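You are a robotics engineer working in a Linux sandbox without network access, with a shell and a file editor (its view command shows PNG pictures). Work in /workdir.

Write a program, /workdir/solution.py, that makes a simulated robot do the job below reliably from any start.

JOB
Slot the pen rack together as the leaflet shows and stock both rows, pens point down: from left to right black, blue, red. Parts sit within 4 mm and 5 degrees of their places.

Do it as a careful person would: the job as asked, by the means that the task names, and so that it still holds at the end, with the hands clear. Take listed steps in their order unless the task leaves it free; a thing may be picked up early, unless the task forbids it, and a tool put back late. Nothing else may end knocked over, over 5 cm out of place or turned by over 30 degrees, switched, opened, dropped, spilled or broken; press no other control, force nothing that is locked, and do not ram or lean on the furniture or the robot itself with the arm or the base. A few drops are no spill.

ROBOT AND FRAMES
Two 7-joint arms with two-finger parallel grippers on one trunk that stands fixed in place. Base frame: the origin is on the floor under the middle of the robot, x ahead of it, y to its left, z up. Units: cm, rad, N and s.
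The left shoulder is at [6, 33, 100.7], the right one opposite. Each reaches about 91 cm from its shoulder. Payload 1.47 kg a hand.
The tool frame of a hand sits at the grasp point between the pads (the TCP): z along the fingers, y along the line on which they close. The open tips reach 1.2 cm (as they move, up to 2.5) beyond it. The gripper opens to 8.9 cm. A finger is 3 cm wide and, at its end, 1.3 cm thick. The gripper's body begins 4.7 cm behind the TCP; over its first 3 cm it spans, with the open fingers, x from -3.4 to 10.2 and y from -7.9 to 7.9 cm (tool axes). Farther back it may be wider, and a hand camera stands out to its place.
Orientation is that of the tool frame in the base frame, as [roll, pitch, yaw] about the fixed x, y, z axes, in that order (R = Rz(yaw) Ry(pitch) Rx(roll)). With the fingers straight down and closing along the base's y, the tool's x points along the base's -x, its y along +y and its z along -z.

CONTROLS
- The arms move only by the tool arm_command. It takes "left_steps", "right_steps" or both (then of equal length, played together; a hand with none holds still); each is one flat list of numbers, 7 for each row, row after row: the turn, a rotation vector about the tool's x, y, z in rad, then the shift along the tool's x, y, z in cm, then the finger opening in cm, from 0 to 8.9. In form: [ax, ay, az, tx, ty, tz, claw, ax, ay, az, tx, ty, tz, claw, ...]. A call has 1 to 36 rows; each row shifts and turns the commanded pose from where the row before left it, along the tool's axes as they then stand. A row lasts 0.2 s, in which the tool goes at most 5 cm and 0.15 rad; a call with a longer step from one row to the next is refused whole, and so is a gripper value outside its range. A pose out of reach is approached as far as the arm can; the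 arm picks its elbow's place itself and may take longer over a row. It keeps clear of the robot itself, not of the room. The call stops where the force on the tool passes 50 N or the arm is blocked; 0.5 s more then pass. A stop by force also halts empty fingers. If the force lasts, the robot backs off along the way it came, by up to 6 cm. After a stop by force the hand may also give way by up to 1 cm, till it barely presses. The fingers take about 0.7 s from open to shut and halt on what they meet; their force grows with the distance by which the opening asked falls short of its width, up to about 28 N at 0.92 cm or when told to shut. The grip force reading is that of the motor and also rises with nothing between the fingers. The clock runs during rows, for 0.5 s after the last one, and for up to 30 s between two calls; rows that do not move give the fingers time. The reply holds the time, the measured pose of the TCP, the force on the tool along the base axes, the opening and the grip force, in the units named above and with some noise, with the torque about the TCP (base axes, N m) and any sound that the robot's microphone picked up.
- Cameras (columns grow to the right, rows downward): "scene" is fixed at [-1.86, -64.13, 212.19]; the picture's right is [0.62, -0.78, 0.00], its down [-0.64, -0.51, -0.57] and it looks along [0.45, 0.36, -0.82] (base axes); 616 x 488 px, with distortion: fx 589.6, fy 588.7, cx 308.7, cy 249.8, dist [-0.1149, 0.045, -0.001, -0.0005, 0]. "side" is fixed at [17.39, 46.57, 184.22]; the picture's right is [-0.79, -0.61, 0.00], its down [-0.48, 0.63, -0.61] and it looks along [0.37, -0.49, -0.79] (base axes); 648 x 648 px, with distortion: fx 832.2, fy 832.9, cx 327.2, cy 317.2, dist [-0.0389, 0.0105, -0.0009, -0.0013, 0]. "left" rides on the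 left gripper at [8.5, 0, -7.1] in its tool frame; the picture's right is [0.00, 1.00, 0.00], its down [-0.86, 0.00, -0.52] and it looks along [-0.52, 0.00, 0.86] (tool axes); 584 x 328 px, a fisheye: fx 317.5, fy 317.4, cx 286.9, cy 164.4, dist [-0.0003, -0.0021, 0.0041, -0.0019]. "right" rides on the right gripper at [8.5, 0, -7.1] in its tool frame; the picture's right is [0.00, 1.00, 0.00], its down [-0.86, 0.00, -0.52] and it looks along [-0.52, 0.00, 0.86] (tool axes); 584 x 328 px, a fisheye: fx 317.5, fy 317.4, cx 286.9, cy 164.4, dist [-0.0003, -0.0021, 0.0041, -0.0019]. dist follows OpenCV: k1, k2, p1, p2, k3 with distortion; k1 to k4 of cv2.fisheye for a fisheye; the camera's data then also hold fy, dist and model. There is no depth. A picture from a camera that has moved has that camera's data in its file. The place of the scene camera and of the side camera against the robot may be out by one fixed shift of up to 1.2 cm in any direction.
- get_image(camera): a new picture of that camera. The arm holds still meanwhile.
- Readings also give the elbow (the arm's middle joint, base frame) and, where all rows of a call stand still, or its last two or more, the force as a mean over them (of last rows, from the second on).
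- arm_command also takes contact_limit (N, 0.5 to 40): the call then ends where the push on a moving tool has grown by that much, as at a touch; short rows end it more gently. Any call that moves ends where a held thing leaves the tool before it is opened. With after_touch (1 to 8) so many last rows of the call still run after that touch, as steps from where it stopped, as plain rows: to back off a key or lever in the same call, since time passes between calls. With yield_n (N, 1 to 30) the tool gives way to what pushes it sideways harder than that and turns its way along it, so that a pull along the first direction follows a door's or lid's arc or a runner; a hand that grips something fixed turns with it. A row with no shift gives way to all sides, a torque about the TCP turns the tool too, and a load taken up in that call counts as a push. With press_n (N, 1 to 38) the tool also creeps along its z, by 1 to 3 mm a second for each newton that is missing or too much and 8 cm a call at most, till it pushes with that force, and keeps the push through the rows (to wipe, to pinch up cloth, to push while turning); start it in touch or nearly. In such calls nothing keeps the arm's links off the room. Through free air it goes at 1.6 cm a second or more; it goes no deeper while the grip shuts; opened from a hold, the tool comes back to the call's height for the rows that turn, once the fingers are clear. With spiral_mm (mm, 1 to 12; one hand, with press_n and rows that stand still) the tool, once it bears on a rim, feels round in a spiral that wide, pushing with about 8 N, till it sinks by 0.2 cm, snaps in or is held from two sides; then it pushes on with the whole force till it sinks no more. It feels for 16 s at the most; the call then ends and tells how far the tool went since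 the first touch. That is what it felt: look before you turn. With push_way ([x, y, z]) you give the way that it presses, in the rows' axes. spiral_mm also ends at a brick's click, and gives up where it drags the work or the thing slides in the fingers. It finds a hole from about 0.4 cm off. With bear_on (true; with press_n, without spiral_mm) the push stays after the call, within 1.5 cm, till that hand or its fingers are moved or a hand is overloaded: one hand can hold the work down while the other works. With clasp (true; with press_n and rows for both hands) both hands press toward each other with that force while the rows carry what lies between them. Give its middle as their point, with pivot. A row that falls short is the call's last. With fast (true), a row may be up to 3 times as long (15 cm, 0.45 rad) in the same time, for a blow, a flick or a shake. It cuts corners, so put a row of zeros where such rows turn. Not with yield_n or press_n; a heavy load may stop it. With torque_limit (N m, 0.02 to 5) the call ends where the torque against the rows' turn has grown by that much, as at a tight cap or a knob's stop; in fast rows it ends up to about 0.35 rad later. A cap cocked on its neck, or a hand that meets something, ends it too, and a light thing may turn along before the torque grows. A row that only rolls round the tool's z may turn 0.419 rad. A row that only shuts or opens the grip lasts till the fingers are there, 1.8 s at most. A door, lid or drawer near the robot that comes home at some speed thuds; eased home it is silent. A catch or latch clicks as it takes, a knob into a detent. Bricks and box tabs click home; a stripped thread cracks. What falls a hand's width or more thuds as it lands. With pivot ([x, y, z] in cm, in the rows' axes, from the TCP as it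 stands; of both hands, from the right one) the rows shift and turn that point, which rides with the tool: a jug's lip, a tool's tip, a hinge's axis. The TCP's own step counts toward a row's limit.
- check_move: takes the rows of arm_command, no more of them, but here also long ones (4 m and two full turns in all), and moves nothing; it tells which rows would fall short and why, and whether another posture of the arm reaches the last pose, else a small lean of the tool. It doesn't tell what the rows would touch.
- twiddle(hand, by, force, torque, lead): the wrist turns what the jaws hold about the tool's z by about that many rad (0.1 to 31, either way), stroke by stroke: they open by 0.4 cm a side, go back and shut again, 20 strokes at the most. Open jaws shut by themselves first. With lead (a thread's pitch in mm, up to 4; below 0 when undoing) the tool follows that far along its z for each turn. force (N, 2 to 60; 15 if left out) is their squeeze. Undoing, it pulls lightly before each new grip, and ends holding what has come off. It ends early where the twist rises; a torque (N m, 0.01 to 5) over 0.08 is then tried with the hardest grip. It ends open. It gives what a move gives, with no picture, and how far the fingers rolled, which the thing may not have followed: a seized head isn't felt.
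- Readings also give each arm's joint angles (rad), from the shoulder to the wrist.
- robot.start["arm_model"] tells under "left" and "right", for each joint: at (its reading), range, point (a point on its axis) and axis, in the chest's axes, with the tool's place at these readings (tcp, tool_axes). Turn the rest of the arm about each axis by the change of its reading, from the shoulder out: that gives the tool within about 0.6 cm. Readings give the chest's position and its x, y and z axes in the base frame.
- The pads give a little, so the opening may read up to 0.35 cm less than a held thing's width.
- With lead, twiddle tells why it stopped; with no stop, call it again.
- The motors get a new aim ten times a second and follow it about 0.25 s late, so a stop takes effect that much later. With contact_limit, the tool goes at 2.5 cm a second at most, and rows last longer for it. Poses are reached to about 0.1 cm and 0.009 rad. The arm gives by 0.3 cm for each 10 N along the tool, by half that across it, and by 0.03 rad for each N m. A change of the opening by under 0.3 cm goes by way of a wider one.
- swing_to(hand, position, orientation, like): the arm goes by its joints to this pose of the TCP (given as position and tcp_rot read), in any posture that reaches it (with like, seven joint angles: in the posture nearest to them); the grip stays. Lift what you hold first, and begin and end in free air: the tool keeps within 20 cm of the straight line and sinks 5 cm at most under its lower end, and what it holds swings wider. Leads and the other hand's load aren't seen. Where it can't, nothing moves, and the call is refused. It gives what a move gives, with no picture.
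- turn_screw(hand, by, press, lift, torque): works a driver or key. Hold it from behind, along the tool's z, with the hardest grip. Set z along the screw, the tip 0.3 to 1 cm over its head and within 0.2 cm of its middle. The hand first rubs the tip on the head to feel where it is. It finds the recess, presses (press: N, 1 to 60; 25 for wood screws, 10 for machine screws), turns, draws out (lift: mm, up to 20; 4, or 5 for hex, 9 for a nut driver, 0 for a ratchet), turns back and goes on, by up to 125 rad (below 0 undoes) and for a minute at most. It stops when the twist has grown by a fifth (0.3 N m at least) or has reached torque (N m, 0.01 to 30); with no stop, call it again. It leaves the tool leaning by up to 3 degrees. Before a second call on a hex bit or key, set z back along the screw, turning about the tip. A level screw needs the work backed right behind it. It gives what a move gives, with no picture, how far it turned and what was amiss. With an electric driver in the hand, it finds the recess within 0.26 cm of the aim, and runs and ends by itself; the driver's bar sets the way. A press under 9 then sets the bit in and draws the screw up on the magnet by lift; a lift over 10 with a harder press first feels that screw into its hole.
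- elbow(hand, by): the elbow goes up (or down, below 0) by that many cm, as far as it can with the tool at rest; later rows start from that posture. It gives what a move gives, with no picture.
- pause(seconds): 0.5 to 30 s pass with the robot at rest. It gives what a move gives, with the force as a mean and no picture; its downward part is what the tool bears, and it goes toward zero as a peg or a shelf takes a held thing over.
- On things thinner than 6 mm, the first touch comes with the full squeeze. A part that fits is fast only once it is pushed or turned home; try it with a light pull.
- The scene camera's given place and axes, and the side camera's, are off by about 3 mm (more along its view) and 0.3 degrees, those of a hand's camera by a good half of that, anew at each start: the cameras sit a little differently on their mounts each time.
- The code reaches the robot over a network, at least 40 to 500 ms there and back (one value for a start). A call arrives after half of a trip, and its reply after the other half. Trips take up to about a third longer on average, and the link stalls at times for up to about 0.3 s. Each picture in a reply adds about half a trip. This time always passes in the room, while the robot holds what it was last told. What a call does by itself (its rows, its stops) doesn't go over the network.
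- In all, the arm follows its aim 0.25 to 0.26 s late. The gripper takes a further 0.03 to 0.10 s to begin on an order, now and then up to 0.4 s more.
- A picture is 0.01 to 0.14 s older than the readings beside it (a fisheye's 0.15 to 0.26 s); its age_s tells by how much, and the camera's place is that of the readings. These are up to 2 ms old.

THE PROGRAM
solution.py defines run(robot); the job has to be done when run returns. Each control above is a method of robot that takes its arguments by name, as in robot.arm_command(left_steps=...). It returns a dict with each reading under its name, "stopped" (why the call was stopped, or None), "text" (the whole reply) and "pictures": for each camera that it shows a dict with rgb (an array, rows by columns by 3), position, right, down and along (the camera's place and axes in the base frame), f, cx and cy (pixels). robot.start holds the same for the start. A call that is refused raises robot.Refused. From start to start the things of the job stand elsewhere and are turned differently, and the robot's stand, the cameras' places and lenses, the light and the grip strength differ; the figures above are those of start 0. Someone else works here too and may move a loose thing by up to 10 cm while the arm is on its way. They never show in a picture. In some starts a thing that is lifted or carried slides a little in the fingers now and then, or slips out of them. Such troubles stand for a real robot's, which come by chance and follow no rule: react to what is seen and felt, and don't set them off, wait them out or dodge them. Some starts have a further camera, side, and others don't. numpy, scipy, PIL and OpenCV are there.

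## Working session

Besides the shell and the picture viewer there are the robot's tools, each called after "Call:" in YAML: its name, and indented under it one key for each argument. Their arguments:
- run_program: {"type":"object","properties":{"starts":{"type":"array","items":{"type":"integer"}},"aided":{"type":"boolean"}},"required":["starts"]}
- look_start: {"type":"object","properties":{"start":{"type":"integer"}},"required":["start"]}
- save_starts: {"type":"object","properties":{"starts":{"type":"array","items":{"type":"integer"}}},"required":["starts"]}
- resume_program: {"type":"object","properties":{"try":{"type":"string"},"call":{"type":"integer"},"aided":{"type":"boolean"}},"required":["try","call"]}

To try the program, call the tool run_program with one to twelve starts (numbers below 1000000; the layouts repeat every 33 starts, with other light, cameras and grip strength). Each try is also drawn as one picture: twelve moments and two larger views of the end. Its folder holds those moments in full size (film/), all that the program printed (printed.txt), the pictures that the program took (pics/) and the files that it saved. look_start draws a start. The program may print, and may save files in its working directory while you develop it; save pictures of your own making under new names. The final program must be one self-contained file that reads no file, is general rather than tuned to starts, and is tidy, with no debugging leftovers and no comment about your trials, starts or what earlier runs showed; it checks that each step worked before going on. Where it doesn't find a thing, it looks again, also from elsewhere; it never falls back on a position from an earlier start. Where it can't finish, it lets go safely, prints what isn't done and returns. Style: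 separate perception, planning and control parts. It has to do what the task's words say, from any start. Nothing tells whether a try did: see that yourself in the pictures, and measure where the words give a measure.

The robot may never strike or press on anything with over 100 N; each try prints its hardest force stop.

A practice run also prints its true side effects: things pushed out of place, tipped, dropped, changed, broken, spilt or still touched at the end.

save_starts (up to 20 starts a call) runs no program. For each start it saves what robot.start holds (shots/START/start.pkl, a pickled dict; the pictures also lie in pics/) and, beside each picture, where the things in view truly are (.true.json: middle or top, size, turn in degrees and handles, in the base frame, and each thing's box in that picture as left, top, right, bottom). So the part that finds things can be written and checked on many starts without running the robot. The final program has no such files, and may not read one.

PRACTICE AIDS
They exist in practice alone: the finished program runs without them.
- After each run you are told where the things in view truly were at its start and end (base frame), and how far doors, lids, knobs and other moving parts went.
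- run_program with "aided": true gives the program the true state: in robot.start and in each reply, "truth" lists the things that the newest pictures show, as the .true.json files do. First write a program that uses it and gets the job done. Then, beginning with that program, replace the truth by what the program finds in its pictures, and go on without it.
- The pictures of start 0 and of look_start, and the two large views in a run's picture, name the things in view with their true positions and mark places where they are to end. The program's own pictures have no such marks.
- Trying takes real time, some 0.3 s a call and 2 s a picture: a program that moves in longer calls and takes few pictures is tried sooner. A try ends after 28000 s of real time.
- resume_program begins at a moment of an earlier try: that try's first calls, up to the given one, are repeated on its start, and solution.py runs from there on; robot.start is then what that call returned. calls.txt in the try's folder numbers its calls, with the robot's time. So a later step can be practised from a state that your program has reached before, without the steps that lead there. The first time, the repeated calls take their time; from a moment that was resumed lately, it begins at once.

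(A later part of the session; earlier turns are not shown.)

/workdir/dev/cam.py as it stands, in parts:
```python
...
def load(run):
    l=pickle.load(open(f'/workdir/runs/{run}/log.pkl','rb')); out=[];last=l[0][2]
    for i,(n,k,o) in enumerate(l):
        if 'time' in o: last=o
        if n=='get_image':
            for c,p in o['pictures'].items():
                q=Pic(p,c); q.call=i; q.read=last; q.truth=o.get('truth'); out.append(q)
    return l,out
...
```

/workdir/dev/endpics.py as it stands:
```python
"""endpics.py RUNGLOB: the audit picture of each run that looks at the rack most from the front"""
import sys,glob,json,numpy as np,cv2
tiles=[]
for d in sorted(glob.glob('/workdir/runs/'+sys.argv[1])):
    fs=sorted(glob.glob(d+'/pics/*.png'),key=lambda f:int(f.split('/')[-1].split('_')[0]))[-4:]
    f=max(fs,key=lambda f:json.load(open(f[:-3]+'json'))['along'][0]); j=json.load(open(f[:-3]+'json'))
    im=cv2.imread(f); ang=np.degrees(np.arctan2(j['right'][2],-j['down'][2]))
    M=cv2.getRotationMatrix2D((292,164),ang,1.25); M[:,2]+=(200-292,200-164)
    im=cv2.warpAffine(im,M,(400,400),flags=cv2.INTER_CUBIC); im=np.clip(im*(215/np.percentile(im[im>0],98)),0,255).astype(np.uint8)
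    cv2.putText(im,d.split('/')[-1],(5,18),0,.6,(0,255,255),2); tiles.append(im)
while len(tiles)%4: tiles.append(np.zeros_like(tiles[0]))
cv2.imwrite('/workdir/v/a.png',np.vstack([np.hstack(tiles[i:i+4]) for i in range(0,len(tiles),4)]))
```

Call:
run_program:
  starts: [128,129,130,131,132,133,134,135,137,138,139,141]

```text
start 128: the program ran to its end; ended at 1213 s after 580 calls; force stops 0; side effects: none; picture: runs/036_start128/film.png
truly, at the start (base frame, cm): side panel middle [60.9, 23.3, 80.8], turned 20.0 degrees; hole plate middle [80.1, 2.4, 75.4], turned -104.0 degrees; side panel middle [65.2, 24.9, 80.8], turned -160.0 degrees; hole plate middle [86.1, 0.9, 75.4], turned -104.0 degrees; header panel middle [69.7, 26.5, 80.8], turned -70.0 degrees; click pen middle [70.4, -20.7, 81.7], turned -109.0 degrees; click pen middle [69.2, -24.6, 81.7], turned -39.0 degrees; click pen middle [67.8, -28.5, 81.7], turned 31.0 degrees; click pen middle [75.0, -22.0, 81.7], turned 101.0 degrees; click pen middle [73.5, -26.1, 81.7], turned 171.0 degrees; click pen middle [72.2, -30.2, 81.7], turned -119.0 degrees; arm sleeve pack middle [38.0, 65.0, 98.1], turned -6.0 degrees; arm sleeve pack middle [22.0, 65.0, 98.1], turned -1.0 degrees; arm sleeve pack middle [6.0, 65.0, 98.1], turned 4.0 degrees; date bag middle [36.0, 65.6, 65.4], turned 3.0 degrees
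truly, at the end (base frame, cm): side panel middle [65.9, -9.6, 80.8], turned -90.0 degrees; hole plate middle [67.5, -3.1, 83.6], turned -90.0 degrees; side panel middle [65.9, 3.6, 80.8], turned -90.0 degrees; hole plate middle [61.9, -3.0, 80.2], turned -90.0 degrees; header panel middle [70.9, -3.0, 89.0], turned -90.0 degrees; click pen middle [67.3, -6.5, 85.5], turned -61.0 degrees; click pen middle [67.9, 0.3, 85.5], turned -4.0 degrees; click pen middle [67.9, -3.4, 85.5], turned -40.0 degrees; click pen middle [61.6, -2.7, 82.1], turned 111.0 degrees; click pen middle [61.6, -6.7, 82.1], turned 120.0 degrees; click pen middle [62.1, 0.7, 82.1], turned -115.0 degrees; arm sleeve pack middle [38.0, 65.0, 98.1], turned -6.0 degrees; arm sleeve pack middle [22.0, 65.0, 98.1], turned -1.0 degrees; arm sleeve pack middle [6.0, 65.0, 98.1], turned 4.0 degrees
Trouble: the hole plate has left the left hand.
The rack is put together and stocked.

start 129: the program ran to its end; ended at 1017 s after 559 calls; force stops 0; side effects: none; picture: runs/036_start129/film.png
truly, at the start (base frame, cm): side panel middle [53.6, 24.8, 80.8], turned -2.0 degrees; hole plate middle [74.3, 2.1, 75.4], turned -86.0 degrees; side panel middle [58.1, 24.6, 80.8], turned 178.0 degrees; hole plate middle [80.5, 2.6, 75.4], turned -86.0 degrees; header panel middle [62.9, 24.4, 80.8], turned -92.0 degrees; click pen middle [59.2, -17.0, 81.7], turned -60.0 degrees; click pen middle [61.4, -20.5, 81.7], turned 10.0 degrees; click pen middle [63.4, -24.0, 81.7], turned 80.0 degrees; click pen middle [63.2, -14.4, 81.7], turned 150.0 degrees; click pen middle [65.3, -18.2, 81.7], turned -140.0 degrees; click pen middle [67.6, -21.8, 81.7], turned -70.0 degrees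; panel holder middle [58.1, 24.6, 75.0], turned -92.0 degrees; pen rack base middle [61.0, 2.0, 76.7], turned -90.0 degrees
truly, at the end (base frame, cm): side panel middle [60.9, -4.6, 80.8], turned -90.0 degrees; hole plate middle [57.0, 1.9, 80.2], turned -90.0 degrees; side panel middle [60.9, 8.6, 80.8], turned -90.0 degrees; hole plate middle [62.6, 2.0, 83.6], turned -90.0 degrees; header panel middle [65.9, 2.0, 89.0], turned -90.0 degrees; click pen middle [62.8, -1.7, 85.5], turned -14.0 degrees; click pen middle [57.3, 5.5, 82.1], turned 8.0 degrees; click pen middle [62.8, 2.0, 85.5], turned -9.0 degrees; click pen middle [56.6, 1.8, 82.1], turned 150.0 degrees; click pen middle [57.1, -1.7, 82.1], turned 50.0 degrees; click pen middle [62.2, 5.4, 85.5], turned 143.0 degrees; panel holder middle [58.0, 24.6, 75.0], turned -92.0 degrees
Trouble: the fingers met something on the way to the hole plate.
The rack is put together and stocked.

start 130: the program ran to its end; ended at 1365 s after 595 calls; force stops 0; side effects: none; picture: runs/036_start130/film.png
truly, at the start (base frame, cm): side panel middle [67.5, 30.5, 80.8], turned -27.0 degrees; hole plate middle [74.8, -4.6, 75.4], turned -95.0 degrees; side panel middle [71.6, 28.5, 80.8], turned 153.0 degrees; hole plate middle [81.0, -5.1, 75.4], turned -95.0 degrees; header panel middle [75.9, 26.3, 80.8], turned -117.0 degrees; click pen middle [57.7, -20.2, 81.7], turned -85.0 degrees; click pen middle [58.2, -24.2, 81.7], turned -15.0 degrees; click pen middle [58.5, -28.3, 81.7], turned 55.0 degrees; click pen middle [62.4, -19.5, 81.7], turned 125.0 degrees; click pen middle [62.7, -23.8, 81.7], turned -165.0 degrees; click pen middle [63.2, -28.1, 81.7], turned -95.0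 degrees; panel holder middle [71.6, 28.5, 75.0], turned -117.0 degrees; pen rack base middle [61.0, 2.0, 76.7], turned -90.0 degrees
truly, at the end (base frame, cm): side panel middle [60.9, -4.6, 80.8], turned -90.0 degrees; hole plate middle [62.7, 2.0, 83.6], turned -90.0 degrees; side panel middle [61.0, 8.6, 80.8], turned -90.0 degrees; hole plate middle [57.0, 1.9, 80.2], turned -90.0 degrees; header panel middle [66.0, 1.9, 89.0], turned -90.0 degrees; click pen middle [63.0, -1.9, 85.5], turned -29.0 degrees; click pen middle [57.4, 5.2, 82.1], turned -23.0 degrees; click pen middle [63.0, 1.7, 85.5], turned 1.0 degrees; click pen middle [57.1, 1.7, 82.1], turned 150.0 degrees; click pen middle [57.2, -1.6, 82.1], turned 55.0 degrees; click pen middle [62.5, 5.8, 85.5], turned 156.0 degrees; arm sleeve pack middle [33.0, 70.0, 98.1], turned -6.0 degrees; arm sleeve pack middle [17.0, 70.0, 98.1], turned -1.0 degrees; pen block middle [60.5, -24.0, 76.5], turned -85.0 degrees
Trouble: the side panel has left the left hand.
The rack is put together and stocked.

start 131: the program ran to its end; ended at 994 s after 548 calls; force stops 0; side effects: none; picture: runs/036_start131/film.png
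truly, at the start (base frame, cm): side panel middle [58.2, 20.0, 80.8], turned -10.0 degrees; hole plate middle [75.3, -5.1, 75.4], turned -96.0 degrees; side panel middle [62.7, 19.2, 80.8], turned 170.0 degrees; hole plate middle [81.5, -5.7, 75.4], turned -96.0 degrees; header panel middle [67.5, 18.4, 80.8], turned -100.0 degrees; click pen middle [52.1, -24.3, 81.7], turned -76.0 degrees; click pen middle [53.2, -28.2, 81.7], turned -6.0 degrees; click pen middle [54.1, -32.2, 81.7], turned 64.0 degrees; click pen middle [56.6, -22.9, 81.7], turned 134.0 degrees; click pen middle [57.6, -27.1, 81.7], turned -156.0 degrees; click pen middle [58.8, -31.3, 81.7], turned -86.0 degrees; panel holder middle [62.7, 19.2, 75.0], turned -100.0 degrees; arm sleeve pack middle [33.0, 60.0, 98.1], turned -6.0 degrees
truly, at the end (base frame, cm): side panel middle [61.0, -14.6, 80.8], turned -90.0 degrees; hole plate middle [62.7, -8.0, 83.6], turned -90.0 degrees; side panel middle [60.9, -1.4, 80.8], turned -90.0 degrees; hole plate middle [57.0, -8.1, 80.2], turned 90.0 degrees; header panel middle [66.0, -8.0, 89.0], turned -90.0 degrees; click pen middle [63.0, -11.5, 85.5], turned 15.0 degrees; click pen middle [57.1, -4.6, 82.1], turned -8.0 degrees; click pen middle [57.1, -8.4, 82.1], turned -55.0 degrees; click pen middle [62.9, -8.4, 85.5], turned -135.0 degrees; click pen middle [56.7, -12.0, 82.1], turned -61.0 degrees; click pen middle [62.5, -4.3, 85.5], turned 147.0 degrees; arm sleeve pack middle [33.0, 60.0, 98.1], turned -6.0 degrees; arm sleeve pack middle [17.0, 60.0, 98.1], turned -1.0 degrees; pen block middle [55.3, -27.7, 76.5], turned -75.0 degrees
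The rack is put together and stocked.

start 132: the program ran to its end; ended at 1036 s after 521 calls; force stops 0; side effects: none; picture: runs/036_start132/film.png
truly, at the start (base frame, cm): side panel middle [63.3, 18.5, 80.8], turned -18.0 degrees; hole plate middle [78.7, -13.7, 75.4], turned -98.0 degrees; side panel middle [67.6, 17.2, 80.8], turned 162.0 degrees; hole plate middle [84.8, -14.5, 75.4], turned -98.0 degrees; header panel middle [72.2, 15.7, 80.8], turned -108.0 degrees; click pen middle [61.3, -31.6, 81.7], turned -59.0 degrees; click pen middle [63.5, -35.1, 81.7], turned 11.0 degrees; click pen middle [65.6, -38.6, 81.7], turned 81.0 degrees; click pen middle [65.2, -29.0, 81.7], turned 151.0 degrees; click pen middle [67.4, -32.7, 81.7], turned -139.0 degrees; click pen middle [69.7, -36.4, 81.7], turned -69.0 degrees; arm sleeve pack middle [38.0, 60.0, 98.1], turned -6.0 degrees; arm sleeve pack middle [22.0, 60.0, 98.1], turned -1.0 degrees; date bag middle [36.0, 60.6, 65.4], turned 3.0 degrees
truly, at the end (base frame, cm): side panel middle [66.0, -14.6, 80.8], turned -90.0 degrees; hole plate middle [67.7, -8.0, 83.6], turned -90.0 degrees; side panel middle [66.0, -1.4, 80.8], turned -90.0 degrees; hole plate middle [62.1, -8.0, 80.2], turned -90.0 degrees; header panel middle [71.0, -8.0, 89.0], turned -90.0 degrees; click pen middle [67.8, -11.8, 85.5], turned -29.0 degrees; click pen middle [62.5, -4.6, 82.1], turned 8.0 degrees; click pen middle [67.5, -7.9, 85.5], turned 160.0 degrees; click pen middle [62.3, -8.3, 82.1], turned 149.0 degrees; click pen middle [61.9, -11.3, 82.1], turned 52.0 degrees; click pen middle [67.8, -4.8, 85.5], turned -137.0 degrees; arm sleeve pack middle [38.0, 60.0, 98.1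], turned -6.0 degrees; arm sleeve pack middle [22.0, 60.0, 98.1], turned -1.0 degrees; pen block middle [65.4, -33.9, 76.5], turned -59.0 degrees
The rack is put together and stocked.

start 133: the program ran to its end; ended at 1052 s after 523 calls; force stops 0; side effects: none; picture: runs/036_start133/film.png
truly, at the start (base frame, cm): side panel middle [57.1, 26.6, 80.8], turned 0.0 degrees; hole plate middle [72.9, -3.1, 75.4], turned -94.0 degrees; side panel middle [61.6, 26.6, 80.8], turned -180.0 degrees; hole plate middle [79.1, -3.5, 75.4], turned -94.0 degrees; header panel middle [66.5, 26.6, 80.8], turned -90.0 degrees; click pen middle [57.8, -13.7, 81.7], turned -115.0 degrees; click pen middle [56.2, -17.5, 81.7], turned -45.0 degrees; click pen middle [54.5, -21.1, 81.7], turned 25.0 degrees; click pen middle [62.2, -15.5, 81.7], turned 95.0 degrees; click pen middle [60.3, -19.4, 81.7], turned 165.0 degrees; click pen middle [58.6, -23.3, 81.7], turned -125.0 degrees; panel holder middle [61.6, 26.6, 75.0], turned -90.0 degrees; pen rack base middle [61.0, 2.0, 76.7], turned -90.0 degrees
truly, at the end (base frame, cm): side panel middle [60.9, -4.6, 80.8], turned -90.0 degrees; hole plate middle [62.6, 2.0, 83.6], turned -90.0 degrees; side panel middle [60.9, 8.6, 80.8], turned -90.0 degrees; hole plate middle [57.0, 2.0, 80.2], turned -90.0 degrees; header panel middle [66.0, 2.0, 89.0], turned -90.0 degrees; click pen middle [63.0, -1.8, 85.5], turned -14.0 degrees; click pen middle [56.8, 5.8, 82.1], turned -51.0 degrees; click pen middle [63.0, 1.7, 85.5], turned -37.0 degrees; click pen middle [57.3, 1.8, 82.1], turned 29.0 degrees; click pen middle [57.3, -1.8, 82.1], turned 55.0 degrees; click pen middle [62.7, 5.4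, 85.5], turned 179.0 degrees; arm sleeve pack middle [33.0, 70.0, 98.1], turned -6.0 degrees; arm sleeve pack middle [17.0, 70.0, 98.1], turned -1.0 degrees; panel holder middle [61.6, 26.6, 75.0], turned -90.0 degrees
The rack is put together and stocked.

start 134: the program ran to its end; ended at 1097 s after 517 calls; force stops 0; side effects: none; picture: runs/036_start134/film.png
truly, at the start (base frame, cm): side panel middle [65.6, 23.8, 80.8], turned -2.0 degrees; hole plate middle [74.5, -0.9, 75.4], turned -96.0 degrees; side panel middle [70.1, 23.6, 80.8], turned 178.0 degrees; hole plate middle [80.6, -1.5, 75.4], turned -96.0 degrees; header panel middle [74.9, 23.4, 80.8], turned -92.0 degrees; click pen middle [58.0, -19.0, 81.7], turned -118.0 degrees; click pen middle [56.2, -22.7, 81.7], turned -48.0 degrees; click pen middle [54.2, -26.3, 81.7], turned 22.0 degrees; click pen middle [62.3, -21.1, 81.7], turned 92.0 degrees; click pen middle [60.2, -24.9, 81.7], turned 162.0 degrees; click pen middle [58.3, -28.7, 81.7], turned -128.0 degrees; pen rack base middle [61.0, 2.0, 76.7], turned -90.0 degrees
truly, at the end (base frame, cm): side panel middle [61.0, -4.6, 80.8], turned -90.0 degrees; hole plate middle [62.6, 1.9, 83.6], turned -90.0 degrees; side panel middle [61.0, 8.6, 80.8], turned -90.0 degrees; hole plate middle [57.0, 1.9, 80.2], turned -90.0 degrees; header panel middle [66.0, 2.1, 89.0], turned -90.0 degrees; click pen middle [63.0, -1.4, 85.5], turned -27.0 degrees; click pen middle [57.4, 5.2, 82.1], turned -50.0 degrees; click pen middle [57.4, 1.6, 82.1], turned -55.0 degrees; click pen middle [62.8, 2.3, 85.5], turned 165.0 degrees; click pen middle [56.9, -1.9, 82.1], turned 23.0 degrees; click pen middle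 [62.2, 5.9, 85.5], turned 141.0 degrees; arm sleeve pack middle [33.0, 70.0, 98.1], turned -6.0 degrees; arm sleeve pack middle [17.0, 70.0, 98.1], turned -1.0 degrees; pen block middle [58.2, -23.7, 76.5], turned -118.0 degrees
The rack is put together and stocked.

start 135: the program ran to its end; ended at 961 s after 554 calls; force stops 0; side effects: none; picture: runs/036_start135/film.png
truly, at the start (base frame, cm): side panel middle [59.8, 19.1, 80.8], turned -8.0 degrees; hole plate middle [75.3, -7.1, 75.4], turned -83.0 degrees; side panel middle [64.2, 18.5, 80.8], turned 172.0 degrees; hole plate middle [81.5, -6.3, 75.4], turned -83.0 degrees; header panel middle [69.0, 17.8, 80.8], turned -98.0 degrees; click pen middle [63.4, -22.2, 81.7], turned -70.0 degrees; click pen middle [64.9, -26.0, 81.7], turned 0.0 degrees; click pen middle [66.2, -29.8, 81.7], turned 70.0 degrees; click pen middle [67.8, -20.3, 81.7], turned 140.0 degrees; click pen middle [69.2, -24.4, 81.7], turned -150.0 degrees; click pen middle [70.7, -28.4, 81.7], turned -80.0 degrees; arm sleeve pack middle [33.0, 65.0, 98.1], turned -6.0 degrees; arm sleeve pack middle [17.0, 65.0, 98.1], turned -1.0 degrees; date bag middle [31.0, 65.6, 65.4], turned 3.0 degrees
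truly, at the end (base frame, cm): side panel middle [61.0, -9.6, 80.8], turned -90.0 degrees; hole plate middle [62.6, -3.1, 83.6], turned -89.0 degrees; side panel middle [60.9, 3.6, 80.8], turned -90.0 degrees; hole plate middle [57.0, -3.1, 80.2], turned -89.0 degrees; header panel middle [66.0, -3.0, 89.0], turned -90.0 degrees; click pen middle [62.5, -6.9, 85.5], turned -14.0 degrees; click pen middle [57.3, 0.2, 82.1], turned -30.0 degrees; click pen middle [63.1, -3.4, 85.5], turned -15.0 degrees; click pen middle [56.6, -2.7, 82.1], turned 150.0 degrees; click pen middle [57.4, -6.8, 82.1], turned 55.0 degrees; click pen middle [62.6, 0.4, 85.5], turned -116.0 degrees; arm sleeve pack middle [33.0, 65.0, 98.1], turned -6.0 degrees; arm sleeve pack middle [17.0, 65.0, 98.1], turned -1.0 degrees
The rack is put together and stocked.

start 137: the program ran to its end; ended at 1022 s after 535 calls; force stops 0; side effects: none; picture: runs/036_start137/film.png
truly, at the start (base frame, cm): side panel middle [61.4, 35.1, 80.8], turned 8.0 degrees; hole plate middle [82.8, 17.7, 75.4], turned -76.0 degrees; side panel middle [65.9, 35.7, 80.8], turned -172.0 degrees; hole plate middle [88.8, 19.3, 75.4], turned -76.0 degrees; header panel middle [70.7, 36.4, 80.8], turned -82.0 degrees; click pen middle [61.1, -1.8, 81.7], turned -98.0 degrees; click pen middle [60.7, -5.9, 81.7], turned -28.0 degrees; click pen middle [60.0, -9.9, 81.7], turned 42.0 degrees; click pen middle [65.8, -2.3, 81.7], turned 112.0 degrees; click pen middle [65.2, -6.6, 81.7], turned -178.0 degrees; click pen middle [64.7, -10.8, 81.7], turned -108.0 degrees; arm sleeve pack middle [22.0, 80.0, 97.6]; arm sleeve pack middle [38.0, 80.0, 98.1], turned -6.0 degrees; pen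 block middle [62.9, -6.2, 76.5], turned -98.0 degrees; date bag middle [36.0, 80.6, 65.4], turned 3.0 degrees; date bag middle [11.6, 80.9, 65.4], turned -2.0 degrees
truly, at the end (base frame, cm): side panel middle [65.9, 5.4, 80.8], turned -90.0 degrees; hole plate middle [62.0, 12.0, 80.2], turned -90.0 degrees; side panel middle [65.9, 18.6, 80.8], turned -90.0 degrees; hole plate middle [67.6, 12.0, 83.6], turned -90.0 degrees; header panel middle [70.9, 12.0, 89.0], turned -90.0 degrees; click pen middle [61.8, 8.0, 82.1], turned 15.0 degrees; click pen middle [62.4, 15.3, 82.1], turned -35.0 degrees; click pen middle [68.0, 11.7, 85.5], turned -37.0 degrees; click pen middle [62.2, 11.8, 82.1], turned 122.0 degrees; click pen middle [67.9, 8.2, 85.5], turned 85.0 degrees; click pen middle [67.7, 15.4, 85.5], turned 155.0 degrees; arm sleeve pack middle [38.0, 80.0, 98.1], turned -6.0 degrees; panel holder middle [65.9, 35.7, 75.0], turned -82.0 degrees
The rack is put together and stocked.

start 138: the program ran to its end; ended at 1169 s after 585 calls; force stops 0; side effects: none; picture: runs/036_start138/film.png
truly, at the start (base frame, cm): side panel middle [63.8, 31.0, 80.8], turned -20.0 degrees; hole plate middle [79.6, -3.4, 75.4], turned -90.0 degrees; side panel middle [68.0, 29.5, 80.8], turned 160.0 degrees; hole plate middle [85.8, -3.4, 75.4], turned -90.0 degrees; header panel middle [72.6, 27.9, 80.8], turned -110.0 degrees; click pen middle [66.0, -7.4, 81.7], turned -101.0 degrees; click pen middle [65.4, -11.4, 81.7], turned -31.0 degrees; click pen middle [64.6, -15.4, 81.7], turned 39.0 degrees; click pen middle [70.7, -8.0, 81.7], turned 109.0 degrees; click pen middle [69.9, -12.2, 81.7], turned 179.0 degrees;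 click pen middle [69.2, -16.5, 81.7], turned -111.0 degrees; arm sleeve pack middle [38.0, 75.0, 98.1], turned -6.0 degrees; arm sleeve pack middle [22.0, 75.0, 98.1], turned -1.0 degrees; arm sleeve pack middle [6.0, 75.0, 98.1], turned 4.0 degrees
truly, at the end (base frame, cm): side panel middle [65.9, 13.6, 80.8], turned -90.0 degrees; hole plate middle [67.6, 7.0, 83.6], turned -90.0 degrees; side panel middle [65.9, 0.4, 80.8], turned -90.0 degrees; hole plate middle [62.0, 6.9, 80.2], turned -90.0 degrees; header panel middle [70.9, 6.9, 89.0], turned -90.0 degrees; click pen middle [62.0, 3.0, 82.1], turned -120.0 degrees; click pen middle [62.3, 10.2, 82.1], turned -50.0 degrees; click pen middle [68.0, 6.6, 85.5], turned -21.0 degrees; click pen middle [61.6, 7.2, 82.1], turned 158.0 degrees; click pen middle [67.9, 3.8, 85.5], turned 85.0 degrees; click pen middle [67.2, 10.9, 85.5], turned 157.0 degrees; arm sleeve pack middle [38.0, 75.0, 98.1], turned -6.0 degrees; arm sleeve pack middle [22.0, 75.0, 98.1], turned -1.0 degrees
Trouble: the hole plate has left the left hand.
The rack is put together and stocked.

start 139: the program ran to its end; ended at 1003 s after 525 calls; force stops 0; side effects: none; picture: runs/036_start139/film.png
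truly, at the start (base frame, cm): side panel middle [62.2, 23.6, 80.8], turned 25.0 degrees; hole plate middle [78.1, -3.2, 75.4], turned -91.0 degrees; side panel middle [66.3, 25.5, 80.8], turned -155.0 degrees; hole plate middle [84.3, -3.3, 75.4], turned -91.0 degrees; header panel middle [70.7, 27.5, 80.8], turned -65.0 degrees; click pen middle [68.7, -16.9, 81.7], turned -95.0 degrees; click pen middle [68.5, -21.0, 81.7], turned -25.0 degrees; click pen middle [68.1, -25.0, 81.7], turned 45.0 degrees; click pen middle [73.4, -17.1, 81.7], turned 115.0 degrees; click pen middle [73.0, -21.4, 81.7], turned -175.0 degrees; click pen middle [72.7, -25.7, 81.7], turned -105.0 degrees; panel holder middle [66.3, 25.5, 75.0], turned -65.0 degrees; arm sleeve pack middle [38.0, 65.0, 98.1], turned -6.0 degrees; pen rack base middle [66.0, -3.0, 76.7], turned -90.0 degrees
truly, at the end (base frame, cm): side panel middle [66.0, -9.6, 80.8], turned -90.0 degrees; hole plate middle [62.0, -3.1, 80.2], turned -90.0 degrees; side panel middle [65.9, 3.6, 80.8], turned -90.0 degrees; hole plate middle [67.7, -3.1, 83.6], turned -90.0 degrees; header panel middle [71.0, -3.0, 89.0], turned -90.0 degrees; click pen middle [62.2, -6.9, 82.1], turned -150.0 degrees; click pen middle [62.4, 0.2, 82.1], turned -34.0 degrees; click pen middle [68.0, -3.4, 85.5], turned -25.0 degrees; click pen middle [62.4, -3.2, 82.1], turned 75.0 degrees; click pen middle [67.8, -6.9, 85.5], turned -169.0 degrees; click pen middle [67.8, 0.3, 85.5], turned 170.0 degrees; arm sleeve pack middle [38.0, 65.0, 98.1], turned -6.0 degrees; arm sleeve pack middle [22.0, 65.0, 98.1], turned -1.0 degrees; arm sleeve pack middle [6.0, 65.0, 98.1], turned 4.0 degrees
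The rack is put together and stocked.

start 141: the program ran to its end; ended at 1020 s after 538 calls; force stops 0; side effects: none; picture: runs/036_start141/film.png
truly, at the start (base frame, cm): side panel middle [54.9, 39.2, 80.8], turned 6.0 degrees; hole plate middle [76.9, 22.3, 75.4], turned -102.0 degrees; side panel middle [59.4, 39.8, 80.8], turned -174.0 degrees; hole plate middle [83.0, 21.0, 75.4], turned -102.0 degrees; header panel middle [64.2, 40.3, 80.8], turned -84.0 degrees; click pen middle [67.1, -5.4, 81.7], turned -123.0 degrees; click pen middle [65.0, -8.9, 81.7], turned -53.0 degrees; click pen middle [62.8, -12.3, 81.7], turned 17.0 degrees; click pen middle [71.2, -7.7, 81.7], turned 87.0 degrees; click pen middle [68.8, -11.4, 81.7], turned 157.0 degrees; click pen middle [66.6, -15.0, 81.7], turned -133.0 degrees; panel holder middle [59.4, 39.8, 75.0], turned -84.0 degrees; pen rack base middle [61.0, 12.0, 76.7], turned -90.0 degrees; plate rest middle [80.0, 21.7, 74.6], turned -102.0 degrees
truly, at the end (base frame, cm): side panel middle [61.0, 5.4, 80.8], turned -90.0 degrees; hole plate middle [62.6, 12.0, 83.6], turned -90.0 degrees; side panel middle [60.9, 18.6, 80.8], turned -90.0 degrees; hole plate middle [57.1, 11.9, 80.2], turned -90.0 degrees; header panel middle [66.0, 12.0, 89.0], turned -90.0 degrees; click pen middle [62.3, 8.0, 85.5], turned -151.0 degrees; click pen middle [63.0, 15.8, 85.5], turned -34.0 degrees; click pen middle [63.0, 11.7, 85.5], turned -27.0 degrees; click pen middle [57.5, 12.3, 82.1], turned 42.0 degrees; click pen middle [57.2, 8.0, 82.1], turned -134.0 degrees; click pen middle [57.0, 15.6, 82.1], turned -130.0 degrees; panel holder middle [59.4, 39.8, 75.0], turned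 -84.0 degrees; arm sleeve pack middle [33.0, 80.0, 98.1], turned -6.0 degrees
The rack is put together and stocked.
```

```bash
cd /workdir; cat dev/endstate.py | head -40; python3 dev/endpics.py '036*'; grep -E "leant|TROUBLE|HEMMED|ROOM|SQUARE|FOUND" runs/036_start*/notes.txt | cut -c1-220; grep -h "\] room" runs/036_start*/notes.txt | sed 's/.*room \[\([^]]*\)\].*/\1/' | awk '{m=$1<$2?$1:$2; print m}' | sort -n | head -8;  grep -H "\] latest" runs/036_start*/notes.txt | awk '{print $NF, $0}' | sort -n | head -8
```

```text
"""endstate.py RUNGLOB: last true offsets of the pens against their seats"""
import pickle,glob,sys,re,numpy as np,gc
A=[]
for d in sorted(sum((glob.glob('/workdir/runs/'+g) for g in sys.argv[1:]),[])):
    try: L=pickle.load(open(d+'/log.pkl','rb'))
    except Exception: continue
    b=None; P={}
    for n,k,o in L:
        if not o.get('pictures'): continue
        T=o.get('truth',[])
        b=next((t for t in T if t['name']=='pen rack base'),b)
        if b is None: continue
        a=np.radians(b['yaw']+90); R=np.array([[np.cos(a),-np.sin(a)],[np.sin(a),np.cos(a)]])
        for t in T:
            if t['name']!='click pen': continue
            p=(np.array(t['centre'][:2])-b['centre'][:2])@R
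            for x,z in ((1.65,85.5),(-3.95,82.1)):
                for y in (3.6,0,-3.6):
                    if abs(t['centre'][2]-z)<.3 and np.hypot(p[0]-x,p[1]-y)<1.7: P[x,y]=(np.hypot(p[0]-x,p[1]-y),t['tilt'])
    if P: print(d.split('/')[-1],' '.join(f'{o:.2f}/{t}' for o,t in P.values())); A+=P.values()
    del L; gc.collect()
A=np.array(A); print(len(A),'offset>0.4',(A[:,0]>.4).mean(),'tilt>5',(A[:,1]>5).mean(),np.percentile(A,[50,90,99],0))
runs/036_start128/notes.txt:[71 168s] TROUBLE the hole plate has left the left hand
runs/036_start128/notes.txt:[95 230s] FOUND hole plate None [ 86.01   0.83  75.45   0.     0.   -14.  ] astray False None None
runs/036_start129/notes.txt:[162 284s] TROUBLE the fingers met something on the way to the hole plate
runs/036_start130/notes.txt:[72 191s] TROUBLE the side panel has left the left hand
runs/036_start130/notes.txt:[95 245s] FOUND side panel None [ 60.57  -4.84  76.55 101.21   0.32  -0.15] astray True None None
runs/036_start130/notes.txt:[222 515s] ROOM before [2.   1.44] [ 0.25  1.22  0.36  0.79 -0.69  0.84  0.77]
runs/036_start132/notes.txt:[106 218s] ROOM before [2. 2.] [-0.23  0.74  0.75  1.32 -0.33  1.24 -1.41]
runs/036_start138/notes.txt:[101 227s] TROUBLE the hole plate has left the left hand
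runs/036_start138/notes.txt:[124 277s] FOUND hole plate None [ 86.34  19.76  74.25   0.     0.   176.45] astray False None None
1.12
1.43
1.67
1.79
1.91
2.
2.
2.
0.48 runs/036_start129/notes.txt:[314 525s] latest pen 41 80 0.48
0.48 runs/036_start132/notes.txt:[361 693s] latest pen 10 16 0.48
0.48 runs/036_start139/notes.txt:[355 630s] latest pen 35 68 0.48
0.51 runs/036_start130/notes.txt:[357 773s] latest pen 43 80 0.51
0.52 runs/036_start128/notes.txt:[381 759s] latest pen 11 16 0.52
0.53 runs/036_start135/notes.txt:[316 509s] latest pen 45 80 0.53
0.53 runs/036_start139/notes.txt:[473 883s] latest pen 44 78 0.53
0.54 runs/036_start132/notes.txt:[474 913s] latest pen 45 78 0.54
```

View /workdir/v/a.png

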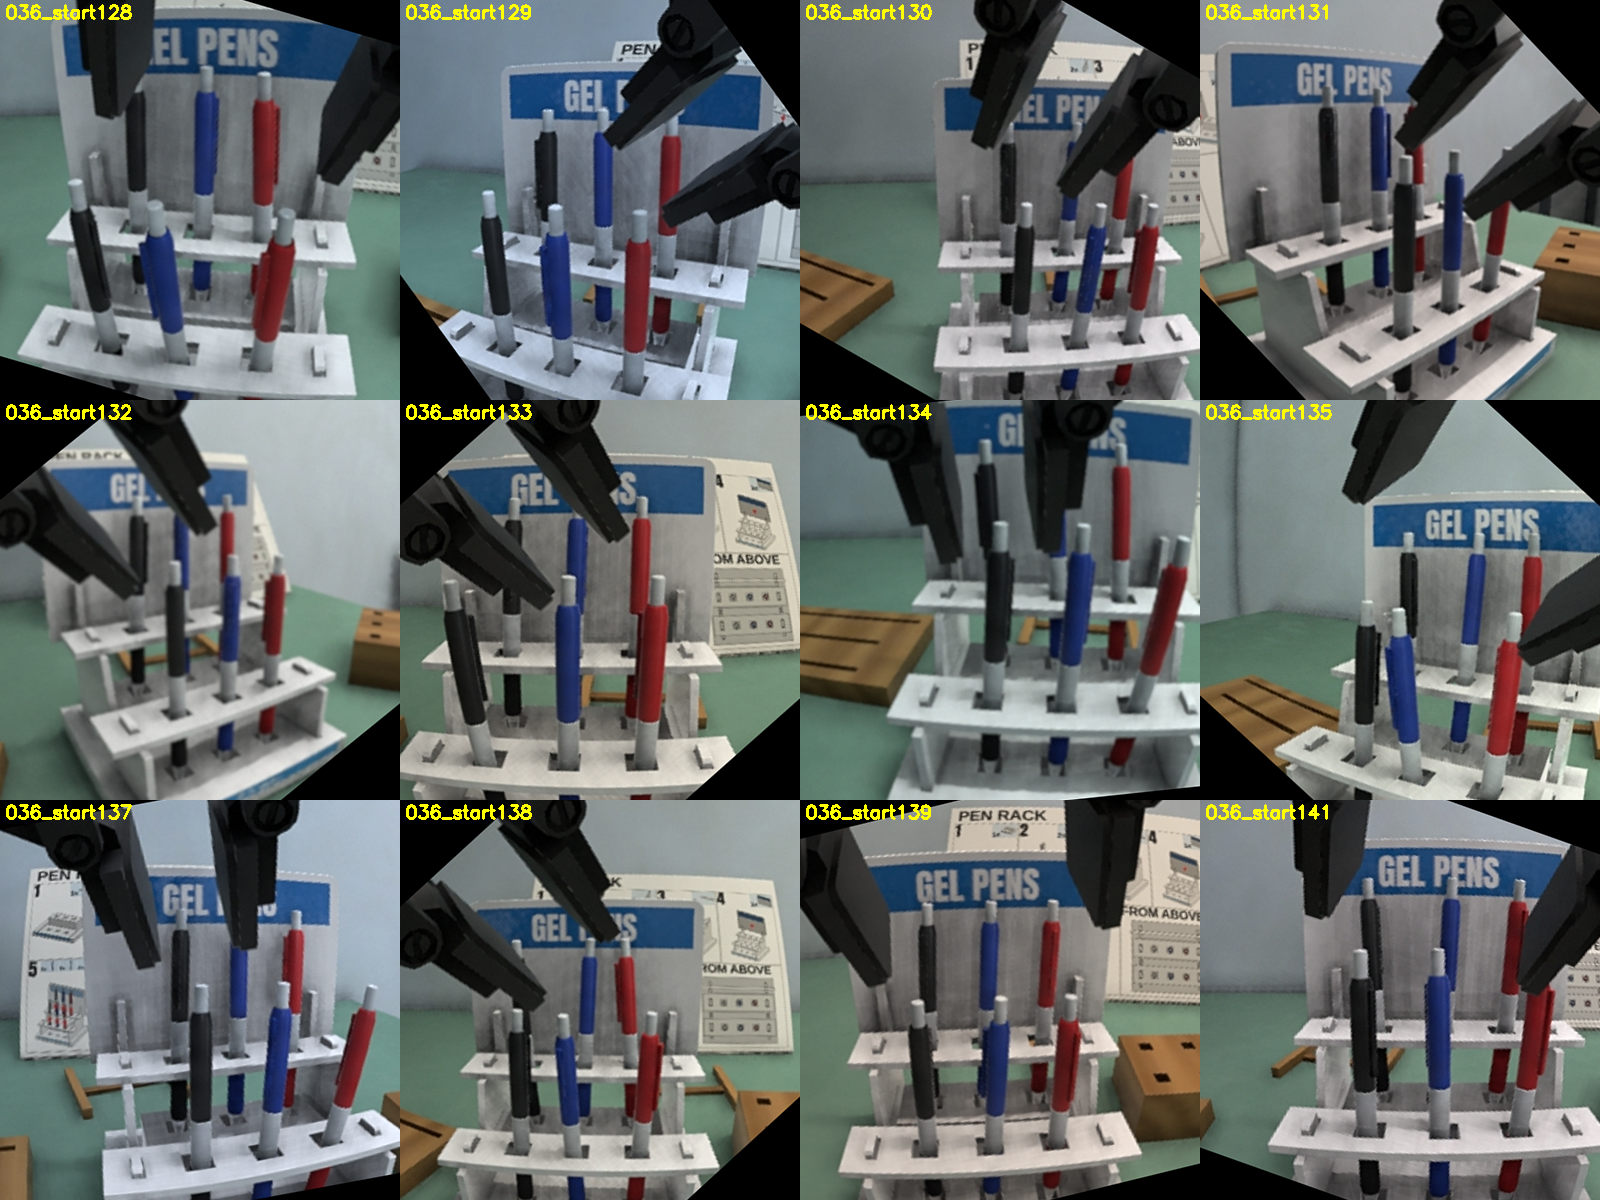

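```bash
cd /workdir; grep -n -B16 -A14 "TROUBLE" runs/036_start129/notes.txt | cut -c1-220; python3 - <<'EOF'
import json
d=json.load(open('/workdir/start0/pics/000_scene.json')); print(list(d))
EOF
ls start0/pics shots | head -30; cat src/20_shapes.py | sed -n 95,247p
```

```text
199-[150 267s] pick hole plate left 1.36 [ -0.08   0.     2.39 180.   -32.5    0.  ] 5.74 True None
200-[152 271s] trim [ 0.03  0.05 -0.03] [ 0.01  0.11 -0.18]
201-[152 271s] l travel 2 [  74.53    0.08   90.99 -173.21  -23.89  -32.43] q [ 0.24  0.83  0.36  1.19 -0.48  0.77  0.17]
202-[153 271s] measure hole plate [80.5   2.5  75.46  0.04 -0.01  3.92] d [-0.04  0.01  0.02  0.09 -0.08  0.01] 194 194 0.97
203-[153 271s] latest hole plate 194 194 0.97
204-[156 275s] trim [-0.05 -0.06  0.07] [-0.11 -0.1   0.21]
205-[156 275s] l travel 2 [ 80.37   2.43  80.42 179.91 -32.6    4.18] q [ 0.41  1.12  0.04  0.97 -0.53  0.61  0.87]
206-[156 275s] room [2. 2.] [ 0.41  1.12  0.04  0.97 -0.53  0.61  0.87]
207-[157 275s] measure hole plate [80.5   2.49 75.47 -0.   -0.    3.91] d [-0.   -0.    0.01 -0.04  0.01 -0.01] 293 293 0.98
208-[157 275s] latest hole plate 99 99 0.95
209-[158 277s] trim [-0.03  0.   -0.1 ] [-0.07 -0.05  0.22]
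210-[159 278s] trim [-0.05  0.02  0.02] [-0.08  0.01 -0.29]
211-[160 279s] trim [-0.04  0.03  0.02] [-0.08  0.01 -0.29]
212-[161 282s] l arm_c {'contact_limit': 3.0} [80.39  2.4  78.21] F [-0.6 -0.6 -0.6] gap 6.01 stopped in row 8 (left hand): the force on the tool changed by as much as was asked; the commanded pose now lies on the row's 
213-[161 282s] at [ 0.16  0.08 -0.31 -0.22 -0.02  0.21] True
214-[162 284s] l arm_c {'contact_limit': 8.0} [80.41  2.38 80.37] F [-0.6 -0.2 -0.2] gap 6.01 
215:[162 284s] TROUBLE the fingers met something on the way to the hole plate
216-[164 287s] trim [ 0.04 -0.19  0.12] [ 0.19  0.02 -0.14]
217-[164 287s] l travel 2 [  62.36   21.03  110.9  -179.79  -24.98   -0.23] q [ 0.11  0.01  0.14  1.78 -0.13  0.94  0.29]
218-[168 291s] trim [-0.08  0.07  0.02] [0.32 0.09 0.01]
219-[168 291s] l travel 1 [  65.18   30.19  108.22 -179.62  -47.78  -25.27] q [ 0.1  -0.07 -0.1   2.1   0.79  0.44 -1.04]
220-[171 294s] trim [ 0.06 -0.05 -0.08] [-0.08  0.08  0.25]
221-[171 294s] r travel 1 [ 63.01 -18.09 108.54 179.91 -24.92   0.29] q [-0.06  0.06  0.36  1.78 -0.19  0.89  0.38]
222-[174 296s] trim [0.   0.04 0.08] [-0.06  0.08 -0.22]
223-[174 296s] r travel 1 [ 68.68 -30.09 108.9  179.97 -47.9   24.81] q [-0.22  0.04  0.22  1.96  0.75  0.46 -1.  ]
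224-[175 296s] measure base [60.94  1.98 73.97 -0.01  0.   -0.1 ] d [ 0.01  0.02 -0.08 -0.04 -0.05  0.  ] 1387 1602 0.86
225-[175 296s] measure panel holder [58.1  24.59 73.98  0.01 -0.01 -2.17] d [ 0.03 -0.01 -0.02  0.03 -0.01  0.13] 435 492 0.88
226-[175 296s] measure pen block [ 63.33 -19.34  73.99   0.    -0.01  30.21] d [ 0.01  0.02  0.   -0.01  0.01 -0.03] 1070 1395 0.76
227-[175 296s] measure hole plate [74.35  2.07 75.41 -0.06 -0.05  3.93] d [ 0.    0.01 -0.04 -0.04 -0.05  0.05] 789 797 0.98
228-[175 296s] measure hole plate [80.54  2.44 75.41 -0.06  0.03  3.9 ] d [ 0.04 -0.05 -0.06 -0.05  0.03 -0.01] 570 577 0.98
229-[175 296s] measure header [62.57 24.28 74.55  0.03  3.37 -2.15] d [ 0.08 -0.11 -0.09  0.02  0.15  0.01] 210 212 0.97
['position', 'right', 'down', 'along', 'f', 'cx', 'cy', 'fy', 'dist', 'model', 'age_s']
shots:
0
1
10
11
12
13
14
15
16
17
18
19
2
20
21
22
23
24
25
26
27
28
29
3
30
31
32
4
5
    return [(x + sx * length / 2, y + sy * width / 2, z) for sx, sy in ((-1, -1), (1, -1), (1, 1), (-1, 1))]


SHEET = 0.5                                  # thickness of all flat parts
SLAB_TOP, STEP_TOP, GROOVE_FLOOR = 2.0, 5.4, 0.6
GROOVE_Y, GROOVE_LENGTH = 6.61, 13.02
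SIDE_LENGTH, SIDE_HEIGHT = 12.9, 12.4
ROW_X = (-3.95, 1.65)                        # front row, back row
SHOULDER_Z = (5.38, 8.8)                     # where the plates rest on a side panel
TAB_LENGTH, TAB_HEIGHT = 1.6, 1.0
COLUMN_Y = (3.6, 0.0, -3.6)                  # left to right, seen from the front
HOLE, POCKET_DEPTH = 1.46, 1.0
RISER_X, FORK_X, FORK_FLOOR, NOTCH_DEPTH = 3.93, 5.04, 10.24, 2.0
PLATE_WIDTH, PLATE_LENGTH = 3.8, 16.6
HEADER_LENGTH, HEADER_HEIGHT = 17.6, 12.5
PEN_LENGTH, PEN_POINT = 14.2, 1.55
COLOURS = ("black", "blue", "red")


def base_shape():
    slab, step = (-7.55, 7.55, -8.5, 8.5, 0, SLAB_TOP), (-0.54, 3.83, -5.8, 5.8, SLAB_TOP, STEP_TOP)
    shape = Shape("white", slab, step)
    shape.add_block(*slab)
    shape.add_block(*step)
    for y in (GROOVE_Y, -GROOVE_Y):
        shape.add_rim(centred(0, y, GROOVE_LENGTH, 0.62, SLAB_TOP), Z, SLAB_TOP - GROOVE_FLOOR, hole=True)
    for (x, z), y in itertools.product(zip(ROW_X, (SLAB_TOP, STEP_TOP)), COLUMN_Y):
        shape.add_rim(centred(x, y, HOLE, HOLE, z), Z, POCKET_DEPTH, hole=True)
    return shape


def side_shape():
    """Origin in the middle of the bottom edge, x toward the fork."""
    end, half, (low, high), top = SIDE_LENGTH / 2, SHEET / 2, SHOULDER_Z, SIDE_HEIGHT
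    riser, near, far = RISER_X, FORK_X - 0.3, FORK_X + 0.3
    tabs = [(x - TAB_LENGTH / 2, x + TAB_LENGTH / 2, z, z + TAB_HEIGHT) for x, z in zip(ROW_X, SHOULDER_Z)]
    pieces = [(-end, end, 0, low), (-0.85, end, low, high), (riser, end, high, FORK_FLOOR),
              (riser, near, FORK_FLOOR, top), (far, end, FORK_FLOOR, top)] + tabs
    shape = Shape("white", *[(x0, x1, -half, half, z0, z1) for x0, x1, z0, z1 in pieces], spacing=0.35)

    def over(x0, x1, z0, z1):
        return [(x0, z0), (x0, z1 - 0.2), (x0 + 0.2, z1), (x1 - 0.2, z1), (x1, z1 - 0.2), (x1, z0)]

    fork = [(near - 0.13, top), (near, top - 0.13), (near, FORK_FLOOR), (far, FORK_FLOOR), (far, top - 0.13), (far + 0.13, top)]
    outline = ([(-end, 0), (-end, low)] + over(*tabs[0]) + [(-1.66, low), (-0.83, high)] + over(*tabs[1])
               + [(riser, high), (riser, top)] + fork + [(end, top), (end, 0)])
    shape.add_sheet([(x, 0, z) for x, z in outline], Y)
    return shape


def plate_shape():
    """Origin in the very middle, y along its length."""
    x, y, z = PLATE_WIDTH / 2, PLATE_LENGTH / 2, SHEET / 2
    shape = Shape("white", (-x, x, -y, y, -z, z), spacing=0.35)
    holes = [centred(0, at, HOLE, HOLE, 0) for at in COLUMN_Y] + [centred(0, at, 1.72, 0.62, 0) for at in (GROOVE_Y, -GROOVE_Y)]
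    shape.add_sheet(centred(0, 0, PLATE_WIDTH, PLATE_LENGTH, 0), Z, holes)
    return shape


def header_shape():
    """Origin in the middle of the bottom edge, x toward its back."""
    end, top, half = HEADER_LENGTH / 2, HEADER_HEIGHT, SHEET / 2
    shape = Shape("white", (-half, half, -end, end, 0, top))
    inner, outer = GROOVE_Y - 0.32, GROOVE_Y + 0.32
    left = [(inner, 0), (inner, NOTCH_DEPTH), (outer, NOTCH_DEPTH), (outer, 0), (end, 0),
            (end, top - 0.7), (end - 0.25, top - 0.25), (end - 0.7, top)]
    shape.add_sheet([(0, y, z) for y, z in left + [(-y, z) for y, z in reversed(left)]], X)
    return shape


def block_shape(depth, width, height):
    span = (-depth / 2, depth / 2, -width / 2, width / 2, 0, height)
    shape = Shape("wood", span)
    shape.add_block(*span)
    return shape


BASE, SIDE, PLATE, HEADER = base_shape(), side_shape(), plate_shape(), header_shape()
HOLDER, PEN_BLOCK = block_shape(12.5, 20.0, 2.0), block_shape(9.0, 12.5, 5.0)
PEN = RoundShape([(0, 0.1), (PEN_POINT, 0.45), (2.0, 0.5), (12.9, 0.51), (13.05, 0.3), (PEN_LENGTH, 0.3)],
                 [(PEN_POINT, 0.45), (5.05, 0.5), (7.82, 0.5), (13.05, 0.3)],
                 (-0.55, 0.55, -0.55, 0.55, 0, 13.05), (-0.3, 0.3, -0.3, 0.3, 13.05, PEN_LENGTH))
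LEAFLET = Shape("white")                     # origin in the middle of its front foot, x toward its back
LEAFLET.boxes = Boxes([spin(Y, 25) @ shift(1, 0, 15)], [(1.5, 21.5, 15.5)])
SPINS = {SIDE: [0], HEADER: [0], PLATE: [0, 180], PEN: range(0, 360, 15)}      # turns about z that leave a part the same


def aligned(shape, frame, target):
    """Of the poses that leave a part as it is, the one nearest to the target."""
    return min((frame @ spin(Z, angle) for angle in SPINS[shape]), key=lambda option: gap_between(option, target)[1])


def misfit(shape, frame, target):
    """A part's pose in the axes of the target, as a shift in cm and a turn in degrees."""
    error = as_twist(inverse(target) @ aligned(shape, frame, target))
    return error[:3], np.degrees(error[3:]) * [1, 1, shape is not PEN]


def sits(shape, frame, target, lean=6):
    """Whether a part is all the way down at a place in a stand; the rack may lean, and a pen has play in its hole."""
    offset, angles = misfit(shape, frame, target)
    play, lean = ((0.9, 0.9, 0.6), 18) if shape is PEN else ((0.4, 0.8, 0.35), lean)
    return (abs(offset) < play).all() and max(abs(angles)) < lean


ASIDE, TIP = np.eye(6)[1], -np.eye(6)[3]      # small motions to the left: a shift, and a turn about the foot


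class Seat:
    """A part's place in the axes of the base, whose x runs from its front to its back.

    Ends are the points of the part that must find their openings, and guides the seats of the parts that have
    these openings (None for the base). Over its place, the part reaches them at the height entry,
    and is clear of the rack at the height clear. The sway is how the part moves as the side panels lean to the left.
    """

    def __init__(self, name, shape, frame, sway, ends, guides, entry, clear=None, colour=None):
        self.name, self.shape, self.frame, self.sway, self.ends = name, shape, frame, sway, np.array(ends, float)
        self.guides, self.entry, self.clear, self.colour = guides, entry, clear or entry, colour
        self.hover, self.kind = self.clear + 1.2, (shape, colour)


def rack_steps():
    """The seats, step by step as in the leaflet."""
    corners, slots = np.outer((1, -1), SIDE_LENGTH / 2 * X), np.outer((1, -1), GROOVE_Y * Y)
    sides = [Seat(f"{name} side panel", SIDE, shift(0, y, GROOVE_FLOOR), TIP, corners, [None, None], SLAB_TOP - GROOVE_FLOOR)
             for name, y in (("left", GROOVE_Y), ("right", -GROOVE_Y))]
    plates = [Seat(f"{name} hole plate", PLATE, shift(x, 0, GROOVE_FLOOR + z + SHEET / 2), (z + SHEET / 2) * ASIDE,
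                   slots - SHEET / 2 * Z, sides, TAB_HEIGHT) for name, x, z in zip(("front", "back"), ROW_X, SHOULDER_Z)]
    header = Seat("header", HEADER, shift(FORK_X, 0, GROOVE_FLOOR + FORK_FLOOR - NOTCH_DEPTH), FORK_FLOOR * ASIDE, slots, sides,
                  NOTCH_DEPTH, NOTCH_DEPTH + SIDE_HEIGHT - FORK_FLOOR)
    pens = []
    for name, x, top, plate in (("back", ROW_X[1], STEP_TOP, plates[1]), ("front", ROW_X[0], SLAB_TOP, plates[0])):
        depth = plate.frame[2, 3] + SHEET / 2 - top + POCKET_DEPTH
        pens += [Seat(f"{colour} pen of the {name} row", PEN, shift(x, y, top - POCKET_DEPTH), plate.sway[1] / depth * TIP,
                      [PEN_POINT * Z], [plate], depth - PEN_POINT, depth, colour) for colour, y in zip(COLOURS, COLUMN_Y)]
    return [sides, plates, [header], pens[:3], pens[3:]]


STEPS = rack_steps()
SEATS = [seat for step in STEPS for seat in step]
SIDE_SEATS, PLATE_SEATS, (HEADER_SEAT,) = STEPS[:3]

# Places in the axes of the panel holder and of the pen block.
HOLDER_SLOTS = [shift(x, 0, 0.6) for x in (-4.5, 0.0, 4.5)]
SLOT_TURNS = {SIDE: (90, -90), HEADER: (0, 180)}
BLOCK_HOLES = [shift(x, y, 0.6) for x in (-2.4, 2.4) for y in (4.2, 0.0, -4.2)]
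HOLDER_ROOM = Boxes.spanning(*[(x - 0.4, x + 0.4 + lean, -end, end, 2, 13)
                               for x, end, lean in ((-4.5, 6.6, 0), (0, 6.6, 0), (4.5, 8.9, 0.7))])
BLOCK_ROOM = Boxes.joined(PEN.boxes.placed(hole) for hole in BLOCK_HOLES)
REST_HEIGHT = 1.2
```

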